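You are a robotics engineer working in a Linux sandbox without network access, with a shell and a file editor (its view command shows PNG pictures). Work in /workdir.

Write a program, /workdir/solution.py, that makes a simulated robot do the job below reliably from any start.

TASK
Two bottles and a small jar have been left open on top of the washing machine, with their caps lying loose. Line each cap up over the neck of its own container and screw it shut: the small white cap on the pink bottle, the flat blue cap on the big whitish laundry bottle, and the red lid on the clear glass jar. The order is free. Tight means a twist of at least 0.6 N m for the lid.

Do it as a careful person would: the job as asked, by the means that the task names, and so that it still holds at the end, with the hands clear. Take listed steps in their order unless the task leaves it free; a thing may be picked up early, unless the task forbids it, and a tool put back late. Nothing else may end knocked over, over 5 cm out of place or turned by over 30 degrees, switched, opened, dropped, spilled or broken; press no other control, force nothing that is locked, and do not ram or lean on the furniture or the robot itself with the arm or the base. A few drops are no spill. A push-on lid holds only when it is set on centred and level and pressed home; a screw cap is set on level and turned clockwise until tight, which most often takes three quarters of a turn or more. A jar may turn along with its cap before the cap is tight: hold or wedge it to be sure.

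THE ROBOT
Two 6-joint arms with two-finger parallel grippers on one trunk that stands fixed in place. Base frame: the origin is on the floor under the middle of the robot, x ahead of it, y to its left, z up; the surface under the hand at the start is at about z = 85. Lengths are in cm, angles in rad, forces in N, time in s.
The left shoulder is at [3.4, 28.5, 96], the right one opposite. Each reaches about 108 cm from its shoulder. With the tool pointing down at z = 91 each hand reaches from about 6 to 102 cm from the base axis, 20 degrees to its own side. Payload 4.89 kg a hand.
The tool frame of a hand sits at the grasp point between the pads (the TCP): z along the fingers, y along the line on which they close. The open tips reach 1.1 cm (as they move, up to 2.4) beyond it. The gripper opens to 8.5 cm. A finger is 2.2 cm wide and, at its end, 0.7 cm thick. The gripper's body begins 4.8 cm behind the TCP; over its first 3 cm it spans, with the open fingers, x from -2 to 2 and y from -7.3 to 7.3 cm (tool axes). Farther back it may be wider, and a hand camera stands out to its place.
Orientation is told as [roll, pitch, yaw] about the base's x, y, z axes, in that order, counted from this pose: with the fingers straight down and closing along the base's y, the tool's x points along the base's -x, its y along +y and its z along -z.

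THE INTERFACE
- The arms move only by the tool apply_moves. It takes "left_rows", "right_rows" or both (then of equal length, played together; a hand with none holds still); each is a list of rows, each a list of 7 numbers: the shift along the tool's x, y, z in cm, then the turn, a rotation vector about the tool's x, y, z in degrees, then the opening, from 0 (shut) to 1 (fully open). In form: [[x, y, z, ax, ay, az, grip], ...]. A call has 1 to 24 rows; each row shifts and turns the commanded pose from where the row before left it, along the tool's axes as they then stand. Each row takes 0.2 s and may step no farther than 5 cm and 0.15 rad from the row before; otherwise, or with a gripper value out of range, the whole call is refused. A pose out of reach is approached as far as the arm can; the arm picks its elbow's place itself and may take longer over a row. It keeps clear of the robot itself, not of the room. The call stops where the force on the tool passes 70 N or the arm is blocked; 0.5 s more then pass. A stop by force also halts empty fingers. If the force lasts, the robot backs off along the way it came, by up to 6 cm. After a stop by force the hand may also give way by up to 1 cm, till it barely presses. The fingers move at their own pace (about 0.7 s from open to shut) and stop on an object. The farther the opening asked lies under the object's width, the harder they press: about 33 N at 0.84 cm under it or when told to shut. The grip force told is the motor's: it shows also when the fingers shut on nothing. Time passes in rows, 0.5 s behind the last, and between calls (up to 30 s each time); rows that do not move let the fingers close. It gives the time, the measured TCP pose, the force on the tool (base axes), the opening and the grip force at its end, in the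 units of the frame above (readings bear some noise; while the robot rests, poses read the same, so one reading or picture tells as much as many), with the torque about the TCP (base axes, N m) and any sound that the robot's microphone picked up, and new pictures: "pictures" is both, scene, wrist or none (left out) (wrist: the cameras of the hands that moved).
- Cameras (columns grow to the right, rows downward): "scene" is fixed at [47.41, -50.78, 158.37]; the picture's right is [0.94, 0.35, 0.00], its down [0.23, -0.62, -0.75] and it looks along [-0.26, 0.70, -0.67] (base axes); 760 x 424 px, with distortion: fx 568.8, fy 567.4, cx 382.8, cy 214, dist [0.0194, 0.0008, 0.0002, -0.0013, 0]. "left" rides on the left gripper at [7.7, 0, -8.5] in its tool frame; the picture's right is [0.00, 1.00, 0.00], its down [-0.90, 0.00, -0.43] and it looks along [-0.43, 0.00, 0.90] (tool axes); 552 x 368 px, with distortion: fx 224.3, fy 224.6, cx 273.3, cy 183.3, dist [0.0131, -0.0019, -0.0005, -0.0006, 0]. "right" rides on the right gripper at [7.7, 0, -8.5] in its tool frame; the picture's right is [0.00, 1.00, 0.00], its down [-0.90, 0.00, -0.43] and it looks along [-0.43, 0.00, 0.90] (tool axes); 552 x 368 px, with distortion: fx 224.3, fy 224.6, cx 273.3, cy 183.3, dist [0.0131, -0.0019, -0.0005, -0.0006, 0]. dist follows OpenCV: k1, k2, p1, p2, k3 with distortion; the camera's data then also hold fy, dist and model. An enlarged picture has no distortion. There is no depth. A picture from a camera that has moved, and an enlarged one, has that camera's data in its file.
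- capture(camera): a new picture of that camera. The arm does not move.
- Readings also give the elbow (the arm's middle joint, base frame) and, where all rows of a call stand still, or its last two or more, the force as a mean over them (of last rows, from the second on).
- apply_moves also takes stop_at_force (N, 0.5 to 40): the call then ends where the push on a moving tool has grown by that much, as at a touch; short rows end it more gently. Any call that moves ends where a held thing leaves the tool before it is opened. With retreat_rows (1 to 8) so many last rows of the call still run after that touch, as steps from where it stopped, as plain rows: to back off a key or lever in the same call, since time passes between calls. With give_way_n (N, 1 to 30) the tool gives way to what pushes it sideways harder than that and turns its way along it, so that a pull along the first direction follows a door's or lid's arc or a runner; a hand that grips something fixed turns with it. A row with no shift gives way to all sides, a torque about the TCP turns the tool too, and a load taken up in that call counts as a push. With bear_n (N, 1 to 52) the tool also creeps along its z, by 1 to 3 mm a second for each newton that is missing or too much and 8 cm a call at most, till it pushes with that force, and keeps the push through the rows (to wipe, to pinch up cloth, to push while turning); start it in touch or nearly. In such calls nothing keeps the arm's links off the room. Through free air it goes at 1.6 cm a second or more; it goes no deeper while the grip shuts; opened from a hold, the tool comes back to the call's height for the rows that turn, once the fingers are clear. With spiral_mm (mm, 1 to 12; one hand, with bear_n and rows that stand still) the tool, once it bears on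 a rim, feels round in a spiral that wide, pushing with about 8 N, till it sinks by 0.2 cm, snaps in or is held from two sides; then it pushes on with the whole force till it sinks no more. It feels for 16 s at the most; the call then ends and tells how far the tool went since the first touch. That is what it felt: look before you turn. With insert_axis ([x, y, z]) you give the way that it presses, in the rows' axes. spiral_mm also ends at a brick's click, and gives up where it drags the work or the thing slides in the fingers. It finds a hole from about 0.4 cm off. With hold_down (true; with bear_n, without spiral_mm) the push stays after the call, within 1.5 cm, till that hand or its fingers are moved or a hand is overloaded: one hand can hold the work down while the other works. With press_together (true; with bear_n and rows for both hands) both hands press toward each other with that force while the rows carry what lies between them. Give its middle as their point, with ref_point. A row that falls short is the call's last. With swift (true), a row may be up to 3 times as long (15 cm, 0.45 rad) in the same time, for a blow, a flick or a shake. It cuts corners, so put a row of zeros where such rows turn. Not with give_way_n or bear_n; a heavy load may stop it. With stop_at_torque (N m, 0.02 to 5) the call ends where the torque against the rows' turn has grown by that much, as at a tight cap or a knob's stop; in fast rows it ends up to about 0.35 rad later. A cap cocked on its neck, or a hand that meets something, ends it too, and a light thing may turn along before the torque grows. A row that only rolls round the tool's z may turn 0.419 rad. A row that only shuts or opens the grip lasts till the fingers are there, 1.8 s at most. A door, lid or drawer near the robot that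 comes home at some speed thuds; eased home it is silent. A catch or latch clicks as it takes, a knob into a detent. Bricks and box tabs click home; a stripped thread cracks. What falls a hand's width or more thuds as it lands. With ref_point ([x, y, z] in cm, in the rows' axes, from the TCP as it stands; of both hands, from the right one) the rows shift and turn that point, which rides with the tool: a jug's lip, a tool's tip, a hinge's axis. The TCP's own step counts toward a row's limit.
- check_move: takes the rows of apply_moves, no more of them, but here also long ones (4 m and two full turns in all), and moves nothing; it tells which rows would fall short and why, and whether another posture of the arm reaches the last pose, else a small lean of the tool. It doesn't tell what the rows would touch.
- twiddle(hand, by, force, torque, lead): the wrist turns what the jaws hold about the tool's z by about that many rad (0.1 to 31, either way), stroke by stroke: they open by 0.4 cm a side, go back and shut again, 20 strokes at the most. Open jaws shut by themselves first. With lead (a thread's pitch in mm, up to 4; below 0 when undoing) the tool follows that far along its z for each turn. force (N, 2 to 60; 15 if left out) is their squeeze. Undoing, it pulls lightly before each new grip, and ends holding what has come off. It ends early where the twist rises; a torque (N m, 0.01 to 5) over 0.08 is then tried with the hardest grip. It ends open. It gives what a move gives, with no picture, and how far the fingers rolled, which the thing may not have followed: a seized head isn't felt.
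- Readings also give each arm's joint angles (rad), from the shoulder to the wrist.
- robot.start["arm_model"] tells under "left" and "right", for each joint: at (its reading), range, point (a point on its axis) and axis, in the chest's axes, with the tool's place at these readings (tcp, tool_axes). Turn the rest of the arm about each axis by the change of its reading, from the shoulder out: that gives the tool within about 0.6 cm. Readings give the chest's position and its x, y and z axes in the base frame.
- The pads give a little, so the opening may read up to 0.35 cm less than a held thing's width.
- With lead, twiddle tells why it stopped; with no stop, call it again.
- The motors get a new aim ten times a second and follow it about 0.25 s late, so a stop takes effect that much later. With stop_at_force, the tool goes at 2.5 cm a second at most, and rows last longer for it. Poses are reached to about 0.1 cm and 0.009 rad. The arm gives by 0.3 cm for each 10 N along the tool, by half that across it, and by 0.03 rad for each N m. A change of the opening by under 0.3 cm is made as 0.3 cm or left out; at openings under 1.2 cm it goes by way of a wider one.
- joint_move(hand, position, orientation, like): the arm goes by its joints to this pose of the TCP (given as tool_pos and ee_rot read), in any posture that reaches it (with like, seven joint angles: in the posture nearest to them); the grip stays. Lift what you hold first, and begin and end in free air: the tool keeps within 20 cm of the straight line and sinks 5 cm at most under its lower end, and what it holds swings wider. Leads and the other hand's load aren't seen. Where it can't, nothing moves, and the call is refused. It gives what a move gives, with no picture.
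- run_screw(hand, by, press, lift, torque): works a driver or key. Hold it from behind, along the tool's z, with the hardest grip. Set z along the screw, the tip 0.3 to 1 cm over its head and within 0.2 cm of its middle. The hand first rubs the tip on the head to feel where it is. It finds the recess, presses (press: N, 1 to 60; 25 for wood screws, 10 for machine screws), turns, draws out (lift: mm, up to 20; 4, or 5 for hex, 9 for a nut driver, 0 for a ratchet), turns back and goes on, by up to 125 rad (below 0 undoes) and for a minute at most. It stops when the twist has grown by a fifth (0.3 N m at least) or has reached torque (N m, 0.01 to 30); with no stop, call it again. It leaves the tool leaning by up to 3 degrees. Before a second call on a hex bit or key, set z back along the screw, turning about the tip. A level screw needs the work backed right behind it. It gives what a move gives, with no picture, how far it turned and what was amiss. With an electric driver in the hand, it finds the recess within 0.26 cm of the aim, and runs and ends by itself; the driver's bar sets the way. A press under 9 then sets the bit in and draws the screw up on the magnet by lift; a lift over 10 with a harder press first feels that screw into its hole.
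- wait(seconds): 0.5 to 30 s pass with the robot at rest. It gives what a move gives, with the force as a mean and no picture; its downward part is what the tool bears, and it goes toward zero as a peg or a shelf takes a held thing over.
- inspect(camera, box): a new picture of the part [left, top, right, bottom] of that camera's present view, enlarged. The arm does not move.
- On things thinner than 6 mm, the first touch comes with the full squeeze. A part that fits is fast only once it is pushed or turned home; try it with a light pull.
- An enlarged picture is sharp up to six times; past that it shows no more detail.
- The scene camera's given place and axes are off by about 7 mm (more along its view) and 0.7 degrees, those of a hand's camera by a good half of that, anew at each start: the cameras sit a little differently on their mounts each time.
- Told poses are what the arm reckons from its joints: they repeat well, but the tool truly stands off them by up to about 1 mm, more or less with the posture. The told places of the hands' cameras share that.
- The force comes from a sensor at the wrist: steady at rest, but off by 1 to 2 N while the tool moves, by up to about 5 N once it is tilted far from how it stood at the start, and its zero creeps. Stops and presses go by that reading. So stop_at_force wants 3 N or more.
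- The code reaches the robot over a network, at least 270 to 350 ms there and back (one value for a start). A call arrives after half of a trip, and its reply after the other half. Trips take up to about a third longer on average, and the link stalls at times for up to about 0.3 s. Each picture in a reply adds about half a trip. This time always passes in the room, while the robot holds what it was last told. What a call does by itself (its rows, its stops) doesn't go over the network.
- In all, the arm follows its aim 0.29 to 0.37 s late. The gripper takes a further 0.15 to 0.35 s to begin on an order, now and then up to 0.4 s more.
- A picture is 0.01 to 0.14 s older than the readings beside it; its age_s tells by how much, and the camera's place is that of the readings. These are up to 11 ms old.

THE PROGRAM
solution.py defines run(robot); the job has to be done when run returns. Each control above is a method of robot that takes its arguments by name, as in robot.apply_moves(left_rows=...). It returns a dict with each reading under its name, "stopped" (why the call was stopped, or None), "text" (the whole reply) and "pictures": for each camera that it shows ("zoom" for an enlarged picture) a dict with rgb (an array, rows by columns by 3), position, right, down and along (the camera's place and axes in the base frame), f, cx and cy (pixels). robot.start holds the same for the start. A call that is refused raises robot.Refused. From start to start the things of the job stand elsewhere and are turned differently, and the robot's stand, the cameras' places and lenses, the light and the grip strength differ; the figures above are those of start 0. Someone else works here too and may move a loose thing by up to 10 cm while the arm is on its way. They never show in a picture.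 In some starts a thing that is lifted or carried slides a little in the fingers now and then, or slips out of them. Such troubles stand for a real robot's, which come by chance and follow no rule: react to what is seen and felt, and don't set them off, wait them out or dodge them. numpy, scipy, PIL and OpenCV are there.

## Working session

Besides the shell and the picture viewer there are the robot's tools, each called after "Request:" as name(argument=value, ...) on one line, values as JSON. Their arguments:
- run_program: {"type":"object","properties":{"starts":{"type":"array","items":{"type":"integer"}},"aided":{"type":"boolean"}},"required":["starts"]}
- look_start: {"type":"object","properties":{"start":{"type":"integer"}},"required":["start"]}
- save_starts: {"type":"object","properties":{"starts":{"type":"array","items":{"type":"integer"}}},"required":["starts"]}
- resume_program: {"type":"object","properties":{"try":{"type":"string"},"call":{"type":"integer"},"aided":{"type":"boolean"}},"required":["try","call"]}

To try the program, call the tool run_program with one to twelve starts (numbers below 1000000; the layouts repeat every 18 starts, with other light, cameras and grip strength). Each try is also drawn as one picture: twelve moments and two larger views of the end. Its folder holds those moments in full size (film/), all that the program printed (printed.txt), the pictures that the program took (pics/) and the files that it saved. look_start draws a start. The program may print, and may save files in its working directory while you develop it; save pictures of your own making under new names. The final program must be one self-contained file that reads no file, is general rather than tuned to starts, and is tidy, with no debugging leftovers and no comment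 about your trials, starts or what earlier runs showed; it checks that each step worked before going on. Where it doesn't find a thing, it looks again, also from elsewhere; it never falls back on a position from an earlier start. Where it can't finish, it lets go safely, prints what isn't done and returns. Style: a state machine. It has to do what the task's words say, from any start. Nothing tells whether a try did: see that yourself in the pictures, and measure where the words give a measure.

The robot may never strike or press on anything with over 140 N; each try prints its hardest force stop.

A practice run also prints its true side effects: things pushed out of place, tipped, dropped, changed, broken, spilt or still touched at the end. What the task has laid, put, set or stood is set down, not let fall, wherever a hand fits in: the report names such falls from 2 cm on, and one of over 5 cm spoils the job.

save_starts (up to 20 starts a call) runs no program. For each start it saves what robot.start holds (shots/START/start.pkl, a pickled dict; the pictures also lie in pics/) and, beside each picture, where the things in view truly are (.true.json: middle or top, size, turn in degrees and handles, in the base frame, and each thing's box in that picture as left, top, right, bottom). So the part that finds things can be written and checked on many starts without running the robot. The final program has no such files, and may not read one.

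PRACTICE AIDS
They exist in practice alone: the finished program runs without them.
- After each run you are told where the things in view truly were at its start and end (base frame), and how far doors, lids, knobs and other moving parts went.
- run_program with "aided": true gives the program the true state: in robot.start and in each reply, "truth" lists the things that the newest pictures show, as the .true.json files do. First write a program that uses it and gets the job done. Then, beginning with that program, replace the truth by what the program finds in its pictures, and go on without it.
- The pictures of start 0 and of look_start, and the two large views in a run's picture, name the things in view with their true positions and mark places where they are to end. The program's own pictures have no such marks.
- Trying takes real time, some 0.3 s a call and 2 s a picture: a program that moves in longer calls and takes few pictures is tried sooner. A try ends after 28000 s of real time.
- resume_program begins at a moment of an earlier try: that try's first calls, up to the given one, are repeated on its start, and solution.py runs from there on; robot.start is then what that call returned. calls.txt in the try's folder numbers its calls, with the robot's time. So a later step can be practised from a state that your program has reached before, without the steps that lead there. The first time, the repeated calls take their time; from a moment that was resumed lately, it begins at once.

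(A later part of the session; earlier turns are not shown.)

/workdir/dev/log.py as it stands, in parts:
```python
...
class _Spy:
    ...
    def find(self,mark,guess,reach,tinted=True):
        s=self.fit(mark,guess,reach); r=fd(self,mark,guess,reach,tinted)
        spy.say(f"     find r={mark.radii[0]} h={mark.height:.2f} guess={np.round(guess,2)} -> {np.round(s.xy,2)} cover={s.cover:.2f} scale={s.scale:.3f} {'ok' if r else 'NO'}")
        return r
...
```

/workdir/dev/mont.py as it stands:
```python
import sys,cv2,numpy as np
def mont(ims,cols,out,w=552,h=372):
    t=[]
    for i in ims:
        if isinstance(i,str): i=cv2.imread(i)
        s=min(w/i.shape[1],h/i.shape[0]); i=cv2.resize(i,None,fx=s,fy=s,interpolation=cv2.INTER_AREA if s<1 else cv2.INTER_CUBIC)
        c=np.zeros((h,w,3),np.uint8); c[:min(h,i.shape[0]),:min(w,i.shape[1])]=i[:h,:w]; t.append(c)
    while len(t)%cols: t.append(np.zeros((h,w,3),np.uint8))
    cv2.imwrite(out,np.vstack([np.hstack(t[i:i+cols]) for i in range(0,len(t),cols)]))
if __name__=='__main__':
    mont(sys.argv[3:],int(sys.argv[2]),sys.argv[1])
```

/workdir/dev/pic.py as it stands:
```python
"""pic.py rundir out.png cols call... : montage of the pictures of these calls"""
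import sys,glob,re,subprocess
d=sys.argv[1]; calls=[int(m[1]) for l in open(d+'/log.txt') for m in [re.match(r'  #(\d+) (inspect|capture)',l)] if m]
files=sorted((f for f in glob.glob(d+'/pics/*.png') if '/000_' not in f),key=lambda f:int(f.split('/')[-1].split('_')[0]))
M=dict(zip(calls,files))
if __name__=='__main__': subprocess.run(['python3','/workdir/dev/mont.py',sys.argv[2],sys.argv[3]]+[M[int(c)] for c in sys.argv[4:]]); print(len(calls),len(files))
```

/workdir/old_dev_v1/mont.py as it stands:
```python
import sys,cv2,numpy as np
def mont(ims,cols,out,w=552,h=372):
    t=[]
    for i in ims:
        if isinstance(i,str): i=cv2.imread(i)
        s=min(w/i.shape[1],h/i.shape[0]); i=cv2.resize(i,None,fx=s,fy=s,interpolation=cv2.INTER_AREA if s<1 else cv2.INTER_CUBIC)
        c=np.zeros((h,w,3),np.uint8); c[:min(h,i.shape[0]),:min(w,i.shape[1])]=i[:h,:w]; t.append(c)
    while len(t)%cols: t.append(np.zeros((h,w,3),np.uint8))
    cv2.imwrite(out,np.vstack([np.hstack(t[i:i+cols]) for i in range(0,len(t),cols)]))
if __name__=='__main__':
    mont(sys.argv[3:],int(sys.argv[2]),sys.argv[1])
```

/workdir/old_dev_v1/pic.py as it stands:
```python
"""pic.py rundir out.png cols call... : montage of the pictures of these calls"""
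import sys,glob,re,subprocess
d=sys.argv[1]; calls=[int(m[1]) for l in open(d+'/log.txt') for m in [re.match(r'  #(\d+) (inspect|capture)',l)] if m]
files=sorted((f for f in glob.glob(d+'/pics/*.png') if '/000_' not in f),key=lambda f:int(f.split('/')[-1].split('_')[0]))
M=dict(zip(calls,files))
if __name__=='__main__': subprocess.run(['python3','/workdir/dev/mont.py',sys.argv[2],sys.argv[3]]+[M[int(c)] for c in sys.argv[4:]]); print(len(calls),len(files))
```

View /workdir/runs/016_start0/film.png

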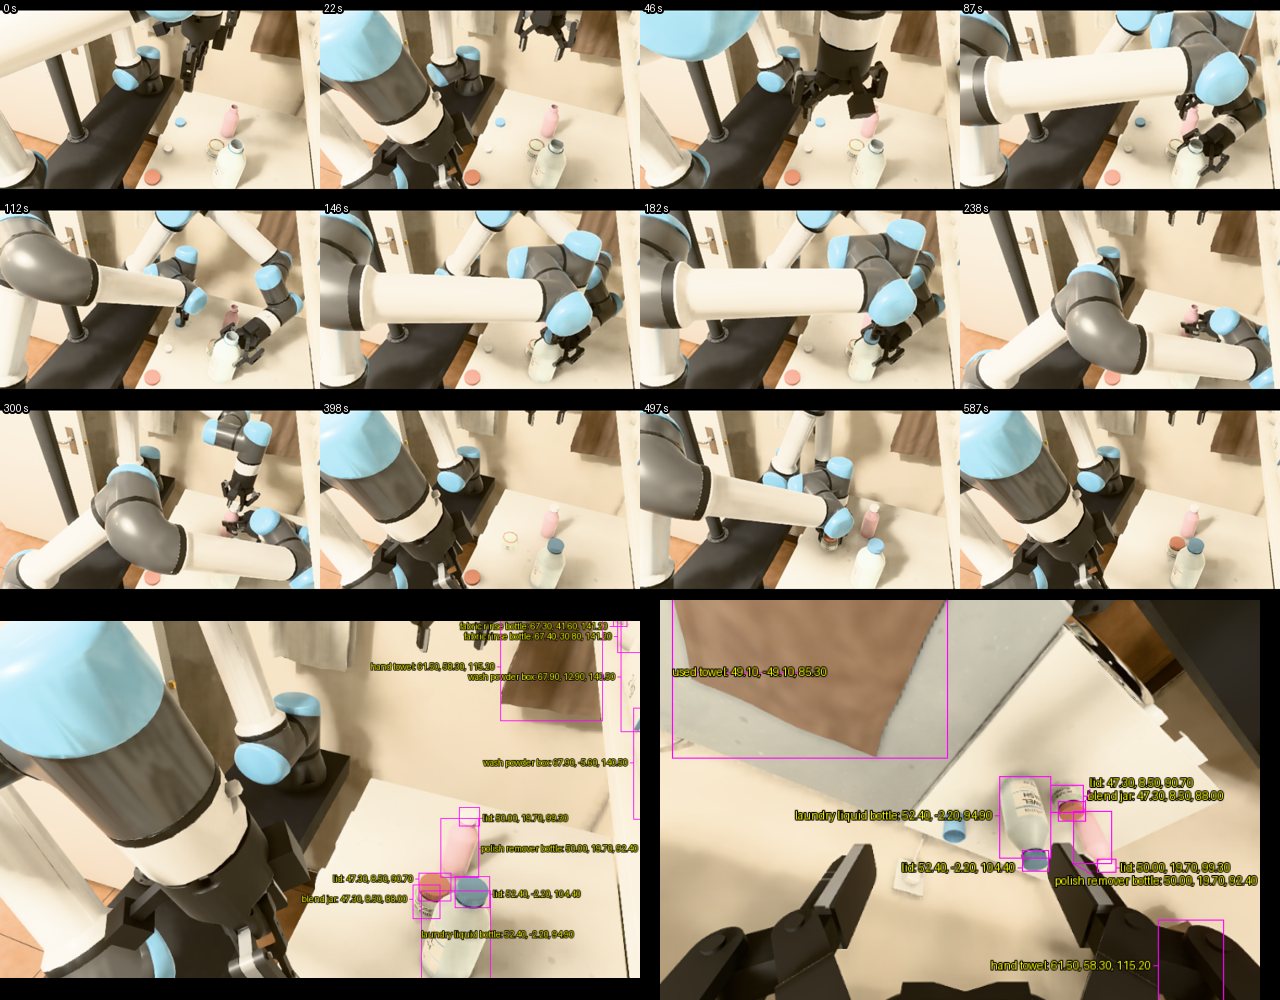

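```bash
cd /workdir; for s in 0 1 2 3; do echo "== $s"; grep -E "^  t=" runs/016_start$s/log.txt | cut -c1-200; done; sed -n '/#158 /,/#172 /p;/#181 /,/#190 /p' runs/016_start2/log.txt | cut -c1-220
```

```text
== 0
  t=64 #63 cap laund l az-128 dip20 [52.5 -2. ]->[51.   0.6] [195, -135] cpu=2
  t=208 #132 cap pink  r az142 dip30 [50.  19.8]->[50.  19.8] [158, -172] cpu=3
  t=340 #189 shift jar r az0 dip41 [47.2  8.5]->[37.2  8.5] [] cpu=2
  t=398 #219 cap jar l az-82 dip24u [37.3  8.4]->[37.3  8.4] [128, 68] cpu=1
  t=552 #294 shift jar l az0 dip41 [37.3  8.3]->[47.2  8.5] [] cpu=1
== 1
  t=60 #63 cap laund r az0 dip20 [49.1 -5.2]->[49.1 -5.2] [128, -202] cpu=4
  t=164 #117 cap pink  l az15 dip20 [63.9 22.8]->[46.9 29. ] [218, -112] cpu=1
  t=325 #187 shift jar l az0 dip65 [63.1  9.7]->[46.2 15.9] [] cpu=2
  t=361 #208 cap jar r az142 dip24u [46.3 15.9]->[46.3 15.9] [-8, -68] cpu=2
  t=426 #245 shift jar l az-165 dip90 [44.9 25.2]->[42.9 28.7] [] cpu=3
  t=454 #267 cap jar l az-165 dip24u [42.7 28.8]->[42.7 28.8] [45, -15] cpu=1
  t=591 #335 shift jar l az8 dip65 [42.7 29. ]->[63.1  9.7] [] cpu=1
== 2
  t=66 #67 cap laund r az-8 dip30 [55.5 -0. ]->[53.2 -2. ] [135, -195] cpu=1
  t=187 #129 shift white l az-22 dip60 [48.2  2.9]->[41.2 15. ] [] cpu=1
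  t=226 #154 cap pink  l az0 dip40 [61.5 22.7]->[48.4 27.5] [210, 150] cpu=2
  t=329 #206 cap pink  r az142 dip30 [48.4 27.4]->[48.4 27.4] [165, -165] cpu=3
  t=459 #265 shift jar l az-60 dip65 [62.   9.9]->[39.   9.9] [] cpu=1
  t=500 #287 cap jar l az-165 dip24u [39.1  9.9]->[39.1  9.9] [45, -15] cpu=2
  t=539 #315 cap jar l az-180 dip24u [34. 15.]->[34. 15.] [30, -30] cpu=2
  t=676 #381 shift jar l az-68 dip65u [34.  14.9]->[62.   9.9] [] cpu=1
  t=720 #402 shift pink  l az8 dip40u [48.5 27.1]->[61.5 22.7] [] cpu=0
== 3
  t=56 #60 cap laund r az45 dip20 [60.9  4.7]->[50.5  8.5] [142, -188] cpu=2
  t=175 #124 cap pink  l az15 dip20 [50.3 18.6]->[47.6 23.3] [210, -120] cpu=4
  t=322 #193 shift pink  r az-22 dip40 [50.2 18.6]->[43.2 30.8] [] cpu=4
  t=368 #218 shift jar r az-15 dip41 [59.3 16.8]->[42.4 10.6] [] cpu=1
  t=407 #239 cap jar l az-150 dip24u [42.2 10.8]->[42.2 10.8] [60, 0] cpu=2
  t=444 #264 cap jar l az-135 dip24u [40.5  5.2]->[40.5  5.2] [75, 15] cpu=3
  t=566 #327 shift jar r az-15 dip41 [40.3  5.2]->[59.3 16.8] [] cpu=1
  t=606 #350 shift pink  r az-22 dip40 [43.2 30.7]->[50.3 18.6] [] cpu=0
  #158 t=246.4 r n=4  p=[56.88, 14.73, 112.64] yaw=60 F=[1.1, -1.4, 0.1] T=[0.11, 0.13, 0.16] w=8.51
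  #159 inspect {'camera': 'right', 'box': [232, 103, 313, 184]}
     find r=1.21 h=14.80 guess=[61.53 22.72] -> [61.46 22.74] cover=0.98 scale=0.970 ok
  #160 t=248.2 l n=1  p=[54.69, 22.79, 98.47] yaw=0 F=[-0.1, 0.1, 1.7] T=[0.0, 0.2, 0.0] w=8.06
  #161 t=252.7 l n=17 {'stop_at_force': 12} p=[60.83, 22.77, 93.29] yaw=-0 F=[-0.3, -0.3, 1.7] T=[0.01, 0.19, 0.03] w=8.06
  #162 t=255.2 l n=1  p=[60.82, 22.77, 93.3] yaw=-0 F=[0.1, -0.2, 2.1] T=[0.0, 0.21, 0.01] w=5.21
CARRY
  #163 t=257.5 r n=6  p=[51.71, 0.74, 120.14] yaw=65 F=[1.4, -1.3, -0.2] T=[0.12, 0.15, 0.2] w=8.51
  #164 t=261.1 r n=13  p=[35.89, -29.88, 122.04] yaw=35 F=[0.9, -0.1, 0.0] T=[-0.02, 0.13, 0.03] w=8.51
  #165 t=262.8 l n=3  p=[60.83, 22.76, 93.65] yaw=-0 F=[-0.1, -0.1, -0.4] T=[0.0, 0.15, 0.0] w=5.21
     truth pink [61.5, 22.8, 92.8] yaw -166.0 tilt 0
  #166 t=267.0 l n=16  p=[47.73, 27.46, 93.8] yaw=0 F=[0.3, -0.2, -0.3] T=[0.01, 0.21, 0.03] w=5.21
     truth pink [48.4, 27.5, 92.9] yaw -165.0 tilt 0
  #167 t=268.6 l n=3  p=[47.76, 27.44, 93.31] yaw=0 F=[-0.1, 0.1, 0.2] T=[-0.01, 0.22, 0.0] w=5.21
     truth pink [48.5, 27.5, 92.4] yaw -165.0 tilt 0
  #168 t=270.3 l n=1  p=[47.76, 27.44, 93.31] yaw=0 F=[-0.2, 0.1, 1.6] T=[-0.01, 0.19, 0.01] w=8.06
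  #169 t=272.8 l n=1  p=[47.76, 27.44, 93.31] yaw=0 F=[0.1, 0.0, 1.7] T=[0.01, 0.17, 0.01] w=5.21
FETCH
  #170 t=274.6 r n=1  p=[35.91, -29.87, 122.05] yaw=35 F=[1.0, -0.4, 0.2] T=[0.03, 0.15, 0.05] w=5.24
  #171 t=280.8 r n=24  p=[40.79, 11.56, 94.22] yaw=-156 F=[0.7, -0.2, -0.2] T=[0.03, 0.1, 0.01] w=5.24
  #172 t=282.0 r n=1  p=[39.36, 13.31, 92.39] yaw=-150 F=[0.5, -0.2, 0.1] T=[0.04, 0.07, 0.01] w=5.24
  #181 t=297.5 r n=2  p=[45.64, 27.16, 105.31] yaw=180 F=[5.1, -8.0, 15.5] T=[-0.2, 0.22, 0.11] w=3.15
     truth white [45.8, 27.2, 103.5] yaw -120.0 tilt 3
  !! Trouble('the right hand did not get to its place (it fell short)')
RECOVER
  #182 t=300.8 r n=10  p=[42.18, 19.33, 110.36] yaw=112 F=[0.6, 0.6, -0.7] T=[-0.09, 0.08, 0.0] w=3.15
     truth white [42.2, 19.1, 108.5] yaw 172.0 tilt 2
  #183 t=303.8 r n=9  p=[40.25, 13.3, 95.16] yaw=46 F=[0.5, 0.3, 0.3] T=[-0.03, 0.07, 0.01] w=3.15
     truth white [40.2, 13.1, 93.4] yaw 106.0 tilt 3
  #184 t=305.3 r n=2  p=[37.81, 12.88, 90.58] yaw=38 F=[0.8, 0.3, 0.1] T=[-0.05, 0.12, 0.02] w=3.15
     truth white [37.7, 12.8, 88.8] yaw 97.0 tilt 3
  #185 t=308.3 r n=9 {'stop_at_force': 4} p=[37.84, 12.88, 87.68] yaw=38 F=[0.4, 0.3, 0.7] T=[-0.04, 0.06, 0.02] w=3.15 STOP stopped in row 9 (right hand): the force on the tool changed by as muc
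     truth white [37.7, 12.8, 85.9] yaw 97.0 tilt 3
  #186 t=309.9 r n=1  p=[37.84, 12.88, 87.67] yaw=38 F=[0.5, 0.0, 0.5] T=[0.0, 0.07, 0.01] w=5.24
  #187 t=311.5 r n=3  p=[37.87, 12.88, 90.62] yaw=37 F=[0.4, 0.1, -0.3] T=[-0.02, 0.05, 0.0] w=5.24
  #188 t=316.6 r n=20  p=[36.05, -29.99, 121.88] yaw=35 F=[0.6, -0.1, 0.2] T=[-0.02, 0.11, 0.03] w=5.24
  #189 t=318.2 r n=1  p=[36.08, -29.99, 121.88] yaw=35 F=[1.0, 0.0, -0.2] T=[-0.02, 0.12, 0.04] w=8.51
  #190 t=319.9 l n=1  p=[47.76, 27.46, 93.32] yaw=0 F=[0.0, -0.2, 1.7] T=[-0.01, 0.22, 0.02] w=8.06
```

```bash
cd /workdir; for s in 1 2 3; do echo == $s; grep -E "truth jar|^HOLD|^CARRY|^LET_GO" runs/016_start$s/log.txt | tr '\n' ' ' | sed 's/ *truth jar//g' | cut -c1-900; echo; done; sed -n '/#181 /,/#182 /p' runs/016_start2/log.txt >/dev/null; grep -n "181" runs/016_start2/calls.txt | cut -c1-600 | head
```

```text
== 1
 [63.2, 9.5, 88.0] yaw 126.0 tilt 0 HOLD CARRY LET_GO HOLD CARRY LET_GO HOLD CARRY [63.2, 9.6, 88.3] yaw 127.0 tilt 1 [46.4, 15.7, 88.5] yaw 128.0 tilt 0 [46.4, 15.7, 88.0] yaw 127.0 tilt 1 LET_GO HOLD [45.0, 25.0, 88.0] yaw 129.0 tilt 0 HOLD CARRY [45.0, 25.2, 88.4] yaw 129.0 tilt 1 [42.9, 28.6, 88.5] yaw 129.0 tilt 0 [43.0, 28.6, 88.0] yaw 129.0 tilt 0 LET_GO HOLD [42.8, 28.7, 88.0] yaw 128.0 tilt 0 CARRY LET_GO HOLD [42.8, 28.9, 88.0] yaw 124.0 tilt 0 CARRY [42.8, 28.9, 88.3] yaw 124.0 tilt 1 [58.4, 14.5, 88.3] yaw 121.0 tilt 0 [63.6, 9.7, 88.3] yaw 121.0 tilt 0 [63.5, 9.7, 88.0] yaw 121.0 tilt 0 LET_GO 

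== 2
 [61.9, 10.0, 88.0] yaw -165.0 tilt 0 HOLD CARRY LET_GO HOLD CARRY LET_GO HOLD CARRY HOLD CARRY LET_GO HOLD CARRY [61.9, 10.0, 88.4] yaw -165.0 tilt 0 [40.8, 9.9, 88.5] yaw -165.0 tilt 0 [39.0, 10.0, 88.5] yaw -165.0 tilt 0 [39.1, 10.0, 88.0] yaw -165.0 tilt 0 LET_GO HOLD [40.2, 15.4, 88.0] yaw -165.0 tilt 0 [34.1, 15.1, 88.0] yaw -170.0 tilt 0 HOLD [33.9, 15.0, 88.0] yaw -172.0 tilt 0 CARRY LET_GO HOLD CARRY [33.9, 15.1, 88.3] yaw -174.0 tilt 1 [55.1, 11.2, 88.5] yaw -174.0 tilt 0 [62.1, 10.0, 88.4] yaw -174.0 tilt 1 [62.1, 10.0, 88.1] yaw -174.0 tilt 0 LET_GO HOLD CARRY LET_GO 

== 3
 [59.1, 16.8, 88.0] yaw -70.0 tilt 0 HOLD CARRY LET_GO HOLD CARRY LET_GO HOLD CARRY LET_GO HOLD CARRY [59.2, 16.9, 88.4] yaw -70.0 tilt 1 [42.2, 10.8, 88.4] yaw -71.0 tilt 0 [42.2, 10.8, 88.1] yaw -71.0 tilt 1 LET_GO HOLD [40.4, 5.2, 88.0] yaw -69.0 tilt 0 HOLD CARRY LET_GO HOLD CARRY [40.3, 5.3, 88.4] yaw -71.0 tilt 0 [58.4, 16.3, 88.4] yaw -71.0 tilt 1 [59.2, 16.8, 88.3] yaw -71.0 tilt 1 [59.2, 16.9, 88.1] yaw -71.0 tilt 0 LET_GO HOLD CARRY LET_GO 

115:115 181.3 s apply_moves
181:181 297.5 s apply_moves
```

```bash
cd /workdir; cat > dev/stat.py <<'E'
"""stat.py dirs... : per state, finds against truth; set-on results; final torques"""
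import sys,re,numpy as np
NAME={1.21:'pink',1.81:'laun',2.71:'jar',1.55:'white',2.15:'blue',2.67:'red',2.9:'cup'}
want=sys.argv[1].split(',')
for d in sys.argv[2:]:
    T={}; st=''; cam=''; out=[]
    for l in open(d+'/log.txt'):
        if re.match(r'^[A-Z_]+$',l.strip()) and l[0]!=' ':
            st=l.strip()
            if st in want: out.append('\n '+st[:5])
        m=re.match(r"\s+truth (\w+) \[(.*?)\]",l)
        if m: T[m[1]]=np.array(eval(m[2]))
        m=re.match(r"\s+#(\d+) inspect \{'camera': '(\w)\w+', 'box': \[(\d+), \d+, (\d+)",l)
        if m: cam=f"#{m[1]}{m[2]}{int(m[4])-int(m[3])}"
        m=re.match(r"\s+find r=([\d.]+) h=([\d.]+) guess=.*-> \[(.*?)\] cover=([\d.]+) scale=([\d.]+) (\w+)",l)
        if m and st in want:
            n=NAME[float(m[1])]; xy=np.array(m[3].split(),float); e=xy-T[n][:2] if n in T else [np.nan]*2
            out.append(f"{cam} {n} e({e[0]:+.2f},{e[1]:+.2f}) c{m[4]} s{m[5]}{'' if m[6]=='ok' else ' NO'} |")
        if st in want and 'spiral' in l: out.append('SPIRAL '+l[l.find('touch'):].strip())
        if st in want and '!!' in l: out.append(l.strip())
    print(d,*out)
E
python3 dev/stat.py HOLD,FETCH,SET_ON runs/016_start?
```

```text
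runs/016_start0 
 HOLD #69r115 laun e(-0.17,+0.13) c0.96 s1.018 | 
 FETCH #82r141 blue e(-0.06,-0.04) c0.95 s1.004 | 
 SET_O #90r202 blue e(-0.09,+0.28) c0.82 s1.036 | #90r202 laun e(-0.15,+0.11) c0.89 s1.007 | SPIRAL touch: [0.01, 0.32, -0.96]'] 
 HOLD #139l62 pink e(-0.02,-0.06) c0.97 s1.013 | 
 FETCH #144l133 white e(-0.19,-0.03) c0.99 s1.009 | 
 SET_O #151l151 white e(-0.13,-0.12) c0.73 s1.013 | #151l151 pink e(-0.11,-0.15) c0.92 s1.008 | SPIRAL touch: [0.0, -0.13, -0.94]'] 
 HOLD #192l62 jar e(-0.09,-0.04) c1.00 s1.001 | 
 HOLD #222l114 jar e(-0.09,-0.11) c1.00 s0.995 | 
 FETCH #229r140 red e(-0.12,+0.06) c0.99 s0.991 | 
 SET_O #235r242 red e(-0.15,+0.36) c0.79 s1.024 | #235r242 jar e(-0.22,+0.03) c1.00 s0.997 | SPIRAL touch: [-0.1, 0.25, -0.65]'] 
 HOLD #296r62 red e(-0.01,-0.23) c0.98 s1.004 |
runs/016_start1 
 HOLD #67l62 laun e(-0.01,+0.21) c0.63 s0.981 | 
 FETCH #72l134 blue e(-0.13,+0.19) c0.98 s1.007 | 
 SET_O #79l194 blue e(-0.05,+0.18) c0.88 s1.007 | #79l194 laun e(-0.04,+0.38) c0.72 s0.982 | 
 HOLD #123r114 pink e(+0.01,+0.22) c0.99 s0.977 | 
 FETCH #138r140 white e(-0.04,+0.18) c0.91 s1.017 | 
 SET_O #144r160 white e(-0.07,+0.05) c0.91 s0.990 | #144r160 pink e(+0.06,+0.11) c0.97 s1.029 | SPIRAL touch: [0.01, -0.21, -0.94]'] 
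 HOLD #190l113 jar e(-0.19,+0.17) c0.84 s0.991 | 
 HOLD #213r120 jar e(+1.06,-9.08) c0.07 s1.003 NO | #214l62 jar e(-0.23,-9.08) c0.00 s1.001 NO | #216l111 jar e(+2.22,-10.13) c0.00 s1.004 NO | #218l110 jar e(-0.24,-9.42) c0.02 s1.001 NO | !! Mishap('the jar is not where it was') 
 HOLD #247l118 jar e(+0.02,+0.17) c1.00 s1.003 | 
 HOLD #271l115 jar e(-0.32,+0.14) c0.98 s1.003 | 
 FETCH #276r141 red e(-0.06,+0.20) c0.98 s0.997 | 
 SET_O #284r242 red e(-0.15,+0.14) c0.84 s0.999 | #284r242 jar e(-0.07,+0.24) c0.96 s1.002 | 
 HOLD #337l120 red e(-0.41,+0.11) c0.83 s0.987 |
runs/016_start2 
 HOLD #70l62 laun e(+0.07,-0.21) c0.97 s1.022 | 
 FETCH #80l133 blue e(-0.02,-0.12) c0.99 s1.012 | 
 SET_O #86l192 blue e(+0.00,-0.04) c0.87 s1.008 | #86l192 laun e(-0.03,-0.08) c0.89 s1.009 | SPIRAL touch: [0.08, 0.05, -0.92]'] 
 HOLD #132l100 white e(-0.10,-0.08) c0.96 s1.031 | 
 HOLD #159r81 pink e(-0.04,-0.06) c0.98 s0.970 | 
 FETCH #174r135 white e(-0.11,-0.09) c0.80 s1.024 | 
 SET_O !! Trouble('the right hand did not get to its place (it fell short)') 
 HOLD #212l62 pink e(-0.11,-0.07) c0.87 s0.996 | 
 FETCH #217l134 white e(-0.06,-0.11) c0.77 s1.020 | 
 SET_O #224l150 white e(-0.03,-0.20) c0.68 s1.022 | #224l150 pink e(+0.01,-0.12) c0.99 s0.969 | 
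 HOLD #268l113 jar e(-0.02,-0.12) c0.94 s0.999 | 
 HOLD #291l115 jar e(-0.51,-5.19) c0.09 s1.003 NO | #292r62 jar e(-1.26,-5.43) c0.63 s1.028 | !! Trouble('the left hand closed to 0.0 cm, not on the jar') 
 HOLD #318l114 jar e(-0.24,-0.15) c1.00 s1.005 | 
 FETCH #324r136 red e(-0.06,-0.10) c0.98 s0.999 | 
 SET_O #333r234 red e(-0.11,-0.12) c0.83 s1.001 | #333r234 jar e(-0.04,-0.09) c1.00 s1.001 | 
 HOLD #383l131 red e(+0.07,-0.04) c1.00 s1.006 | 
 HOLD #406l158 white e(-0.04,-0.13) c0.81 s1.015 |
runs/016_start3 
 HOLD #63l62 laun e(+0.17,-0.08) c1.00 s0.989 | 
 FETCH #74l145 blue e(+0.22,+0.03) c0.96 s1.015 | 
 SET_O #83l211 blue e(+0.18,-0.08) c0.72 s1.017 | #83l211 laun e(+0.28,-0.09) c0.75 s1.008 | 
 HOLD #131r110 pink e(+0.22,-0.16) c0.95 s1.020 | 
 FETCH #144r132 white e(+0.00,-0.03) c0.73 s1.028 | 
 SET_O #150r151 white e(-0.03,-0.19) c0.71 s1.019 | #150r151 pink e(+0.04,-0.11) c1.00 s0.971 | 
 HOLD #197l62 white e(+0.07,+0.03) c0.87 s1.008 | 
 HOLD #221l62 jar e(+0.17,-0.05) c1.00 s1.004 | 
 HOLD #243l123 jar e(+0.79,+7.09) c0.02 s1.009 NO | #244r62 jar e(+0.54,+4.90) c0.06 s1.004 NO | #246r110 jar e(+3.14,+4.57) c0.21 s0.994 NO | #248r80 jar e(+1.75,+4.92) c0.07 s0.987 NO | !! Mishap('the jar is not where it was') 
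 HOLD #267l123 jar e(+0.14,+0.16) c0.92 s0.996 | 
 FETCH #273r133 red e(-0.04,-0.06) c0.96 s1.003 | 
 SET_O #281r229 red e(+0.04,-0.07) c0.89 s1.015 | #281r229 jar e(-0.06,-0.04) c1.00 s1.002 | 
 HOLD #330l62 red e(+0.11,+0.05) c0.96 s0.999 | 
 HOLD #355l62 white e(+0.18,-0.09) c0.90 s1.001 |
```

```bash
cd /workdir; python3 dev/pic.py runs/016_start0 v/a.png 3 90 151 235; grep -A22 "#234 " runs/016_start0/log.txt | cut -c1-200 | head -24;  grep -B8 "#234 " runs/016_start0/log.txt | cut -c1-200; grep -B1 "^CHOOSE" runs/016_start0/log.txt | head -1 | cut -c150-400
```

```text
117 117
  #234 t=432.9 r n=3  p=[36.82, 12.33, 95.64] yaw=98 F=[-1.2, -1.6, -0.5] T=[0.23, -0.18, 0.02] w=5.36
     truth red [36.8, 12.3, 94.2] yaw -86.0 tilt 1
  #235 inspect {'camera': 'right', 'box': [156, 53, 398, 294]}
     find r=2.67 h=9.59 guess=[36.82 12.33] -> [36.65 12.66] cover=0.79 scale=1.024 ok
     find r=2.71 h=4.65 guess=[37.31  8.39] -> [37.18  8.53] cover=1.00 scale=0.997 ok
  #236 t=435.3 r n=3  p=[37.31, 8.24, 95.7] yaw=98 F=[-1.1, -0.7, -1.5] T=[0.11, -0.15, 0.02] w=5.36
     truth red [37.3, 8.2, 94.3] yaw -86.0 tilt 1
  #237 t=436.7 r n=2  p=[37.36, 8.2, 94.39] yaw=98 F=[-0.4, -1.2, -1.0] T=[0.17, -0.07, 0.03] w=5.36
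     truth red [37.4, 8.2, 93.0] yaw -86.0 tilt 0
  #238 t=439.1 r n=8 {'stop_at_force': 4} p=[37.41, 8.19, 93.07] yaw=98 F=[-1.1, -1.0, -0.2] T=[0.14, -0.19, 0.03] w=5.36 STOP stopped in row 8 (right hand): the force on the tool changed by as muc
     truth red [37.4, 8.2, 91.7] yaw -86.0 tilt 0
  #239 t=445.6 r n=3 {'bear_n': 10, 'spiral_mm': 6} p=[37.31, 8.44, 92.4] yaw=98 F=[-1.1, -1.7, 1.2] T=[0.07, -0.09, 0.02] w=5.36 STOP stopped in row 3 (right hand): it sank and bears again, or is hel
     truth red [37.3, 8.4, 91.0] yaw -86.0 tilt 0
RUN_DOWN
  #240 t=447.3 r n=1  p=[37.31, 8.45, 92.4] yaw=98 F=[-0.6, -0.6, -0.6] T=[0.07, -0.09, 0.02] w=6.67
  #241 t=449.3 r n=5  p=[37.24, 8.81, 92.61] yaw=127 F=[-0.7, -1.6, -1.4] T=[0.22, -0.11, 0.02] w=6.67
  #242 t=451.8 r n=1  p=[37.15, 8.74, 92.65] yaw=127 F=[-3.8, -1.8, -0.5] T=[0.02, 0.04, 0.04] w=5.39
  #243 t=454.4 r n=8 {'bear_n': 8, 'stop_at_torque': 0.25} p=[37.43, 8.77, 92.56] yaw=68 F=[1.5, -5.2, 8.9] T=[0.06, 0.14, 0.08] w=5.39
   turned 59
RUN_DOWN
  #244 t=456.5 r n=1  p=[37.44, 8.78, 92.56] yaw=67 F=[-0.7, -0.9, -1.2] T=[0.13, -0.11, 0.01] w=6.6
  #245 t=459.3 r n=9  p=[37.12, 8.79, 92.6] yaw=127 F=[-0.7, -1.2, -1.2] T=[0.18, -0.11, 0.02] w=6.6
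  #246 t=460.6 r n=1  p=[37.24, 8.83, 92.59] yaw=127 F=[-0.7, -1.6, -0.6] T=[0.23, -0.11, 0.03] w=6.6
     find r=2.67 h=1.30 guess=[ 29.58 -10.04] -> [29.58 -9.94] cover=0.99 scale=0.991 ok
  #230 t=424.8 r n=7 {'stop_at_force': 8} p=[29.54, -9.94, 87.33] yaw=97 F=[-0.5, -1.0, -0.2] T=[0.14, -0.08, 0.03] w=7.44
  #231 t=427.3 r n=1  p=[29.53, -9.94, 87.35] yaw=98 F=[-0.5, -1.0, -0.3] T=[0.15, -0.07, 0.03] w=5.39
  #232 t=428.9 r n=3  p=[29.62, -9.89, 90.25] yaw=98 F=[-0.6, -1.0, -1.2] T=[0.15, -0.09, 0.02] w=5.39
     truth red [29.7, -10.0, 88.6] yaw -90.0 tilt 1
SET_ON
  #233 t=431.3 r n=6  p=[35.99, 4.17, 97.4] yaw=97 F=[-1.2, -1.3, -0.8] T=[0.19, -0.18, 0.0] w=5.39
     truth red [36.0, 4.1, 95.7] yaw -90.0 tilt 2
  #234 t=432.9 r n=3  p=[36.82, 12.33, 95.64] yaw=98 F=[-1.2, -1.6, -0.5] T=[0.23, -0.18, 0.02] w=5.36
, 'dosin': [69.86, -8.11]} [ 25.75 -18.25] {'left': [0.38, -0.22, -0.59, -0.55, -0.11, 0.06], 'right': [-0.19, 0.06, 0.24, 0.18, -0.37, 0.4]}
```

View /workdir/v/a.png

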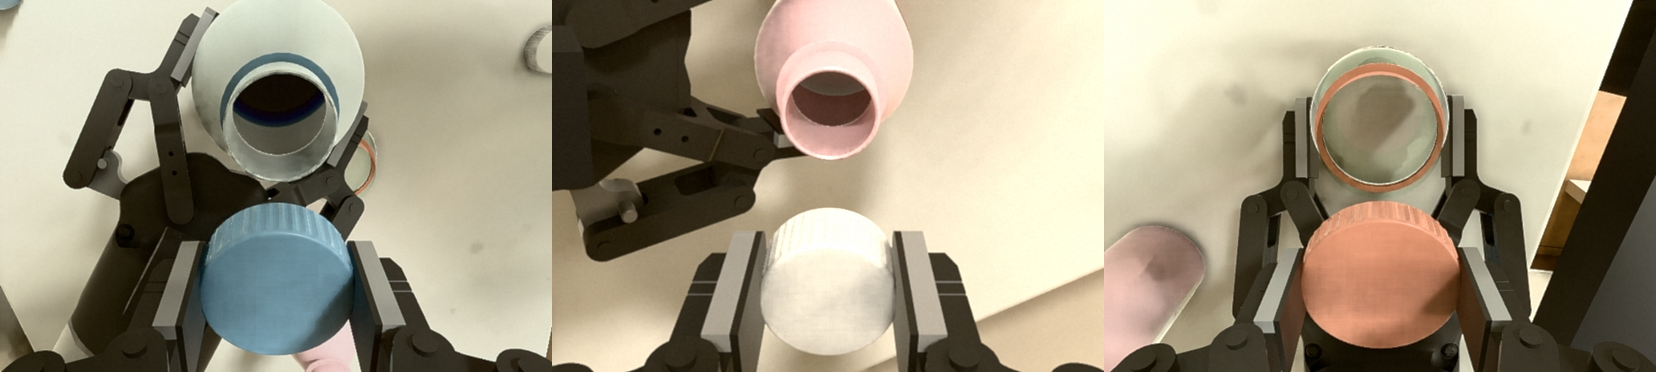

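```bash
cd /workdir; cat > dev/slide.py <<'E'
import sys,re,numpy as np
for d in sys.argv[1:]:
    st='';out=[];last=None
    for l in open(d+'/log.txt'):
        if re.match(r'^[A-Z_]+$',l.strip()) and l[0]!=' ':
            st=l.strip()
            if st=='FETCH': out.append('\n')
        m=re.match(r"\s+#(\d+) t=.* p=\[(.*?)\] yaw=(-?\d+).* w=([\d.]+)",l)
        if m: n=m[1]; p=np.array(eval(m[2])); yaw=float(m[3])
        m=re.match(r"\s+truth (white|blue|red) \[(.*?)\] yaw (\S+) tilt (\d+)",l)
        if m and st in('FETCH','SET_ON'):
            o=np.array(eval(m[2]))-p
            if np.hypot(*o[:2])<1.5:
                c,s=np.cos(np.radians(yaw)),np.sin(np.radians(yaw))
                out.append(f"{m[1][0]}{n}({c*o[0]+s*o[1]:+.1f},{-s*o[0]+c*o[1]:+.1f},{o[2]:+.1f},y{(float(m[3])-yaw)%360:.0f},t{m[4]})")
    print(d,*out)
E
python3 dev/slide.py runs/016_start?
```

```text
runs/016_start0 
 b86(-0.0,+0.1,-1.7,y240,t1) b87(-0.0,+0.1,-1.4,y236,t2) b88(+0.0,+0.0,-1.4,y237,t1) b89(+0.0,-0.0,-1.4,y237,t1) b91(-0.0,-0.1,-1.4,y237,t0) b92(-0.1,+0.0,-1.4,y237,t0) b93(-0.1,-0.0,-1.4,y237,t1) b94(-0.1,-0.1,-1.3,y236,t0) 
 w148(+0.2,+0.1,-1.8,y278,t0) w149(+0.3,-0.1,-1.8,y277,t7) w150(+0.1,+0.0,-1.8,y277,t0) w152(+0.2,+0.0,-1.8,y278,t0) w153(+0.1,+0.0,-1.7,y278,t0) w154(+0.2,+0.0,-1.8,y278,t0) w155(+0.2,+0.1,-1.7,y278,t1) 
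 r232(-0.1,-0.1,-1.7,y172,t1) r233(-0.1,-0.0,-1.7,y173,t2) r234(-0.0,+0.0,-1.4,y176,t1) r236(-0.0,+0.0,-1.4,y176,t1) r237(-0.0,-0.0,-1.4,y176,t0) r238(+0.0,+0.0,-1.4,y176,t0) r239(-0.0,+0.0,-1.4,y176,t0)
runs/016_start1 
 b75(+0.2,-0.1,-1.7,y308,t0) b76(+0.2,-0.1,-1.7,y307,t0) b77(+0.2,-0.1,-1.8,y307,t1) b78(+0.2,-0.1,-1.8,y307,t0) b80(+0.2,-0.1,-1.8,y307,t0) b81(+0.2,-0.1,-1.8,y307,t0) b82(+0.2,-0.2,-1.7,y307,t0) 
 w141(-0.0,+0.0,-1.8,y217,t0) w142(-0.0,-0.0,-1.8,y214,t0) w143(+0.0,+0.0,-1.8,y214,t0) w145(+0.0,-0.0,-1.8,y214,t0) w146(+0.0,-0.0,-1.7,y211,t0) w147(+0.0,-0.0,-1.8,y210,t0) w148(+0.0,+0.0,-1.7,y210,t0) 
 r280(-0.0,-0.0,-1.6,y225,t0) r281(-0.1,-0.4,-1.5,y224,t15) r282(+0.0,+0.0,-1.6,y225,t2) r283(+0.0,-0.0,-1.7,y225,t0) r285(-0.0,-0.1,-1.6,y225,t0) r286(-0.0,-0.0,-1.7,y225,t1) r287(+0.0,-0.0,-1.6,y225,t0)
runs/016_start2 
 b83(-0.0,+0.1,-1.7,y300,t0) b84(-0.1,-0.0,-1.7,y300,t3) b85(-0.1,+0.0,-1.7,y300,t0) b87(+0.0,+0.0,-1.6,y300,t0) b88(-0.0,-0.0,-1.6,y300,t0) b89(+0.0,+0.0,-1.7,y300,t0) b90(-0.1,-0.0,-1.6,y300,t0) 
 w178(-0.2,-0.0,-1.9,y59,t0) w179(+0.0,+0.0,-1.9,y60,t5) w180(-0.1,-0.0,-1.8,y60,t2) w181(-0.2,-0.0,-1.8,y60,t3) 
 w221(+0.1,-0.0,-1.8,y98,t0) w222(-0.0,-0.1,-1.9,y98,t4) w223(+0.1,+0.0,-1.8,y98,t0) w225(+0.1,+0.0,-1.9,y97,t1) w226(+0.1,-0.0,-1.8,y98,t0) w227(+0.1,+0.0,-1.8,y97,t0) 
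 r327(+0.1,-0.0,-1.6,y270,t0) r328(+0.1,+0.0,-1.6,y270,t1) r329(+0.0,-0.0,-1.6,y271,t1) r330(+0.1,-0.0,-1.7,y271,t1) r331(+0.0,-0.0,-1.7,y270,t1) r332(+0.1,+0.0,-1.6,y270,t1) r334(+0.1,+0.0,-1.7,y270,t1) r335(+0.1,-0.0,-1.7,y270,t1) r336(+0.0,+0.0,-1.7,y270,t0)
runs/016_start3 
 b78(-0.2,+0.0,-1.7,y285,t0) b79(-0.2,+0.1,-1.7,y284,t3) b80(-0.5,+0.0,-1.7,y285,t10) b81(-0.2,-0.1,-1.7,y285,t5) b82(-0.2,-0.0,-1.7,y285,t0) b84(-0.1,+0.0,-1.7,y285,t0) b85(-0.2,+0.1,-1.7,y285,t0) b86(-0.2,+0.0,-1.7,y285,t0) 
 w147(+0.0,+0.1,-1.9,y225,t0) w148(+0.1,-0.2,-1.9,y225,t7) w149(+0.0,-0.0,-1.9,y225,t0) w151(+0.0,+0.1,-1.9,y226,t0) w152(+0.0,+0.0,-1.8,y226,t0) w153(+0.0,+0.1,-1.8,y226,t0) 
 r278(+0.1,-0.0,-1.7,y225,t1) r279(+0.1,+0.0,-1.6,y225,t1) r280(+0.1,+0.0,-1.7,y225,t1) r282(+0.1,-0.0,-1.7,y225,t0) r283(+0.1,-0.0,-1.6,y225,t0) r284(+0.1,-0.0,-1.7,y225,t0)
```

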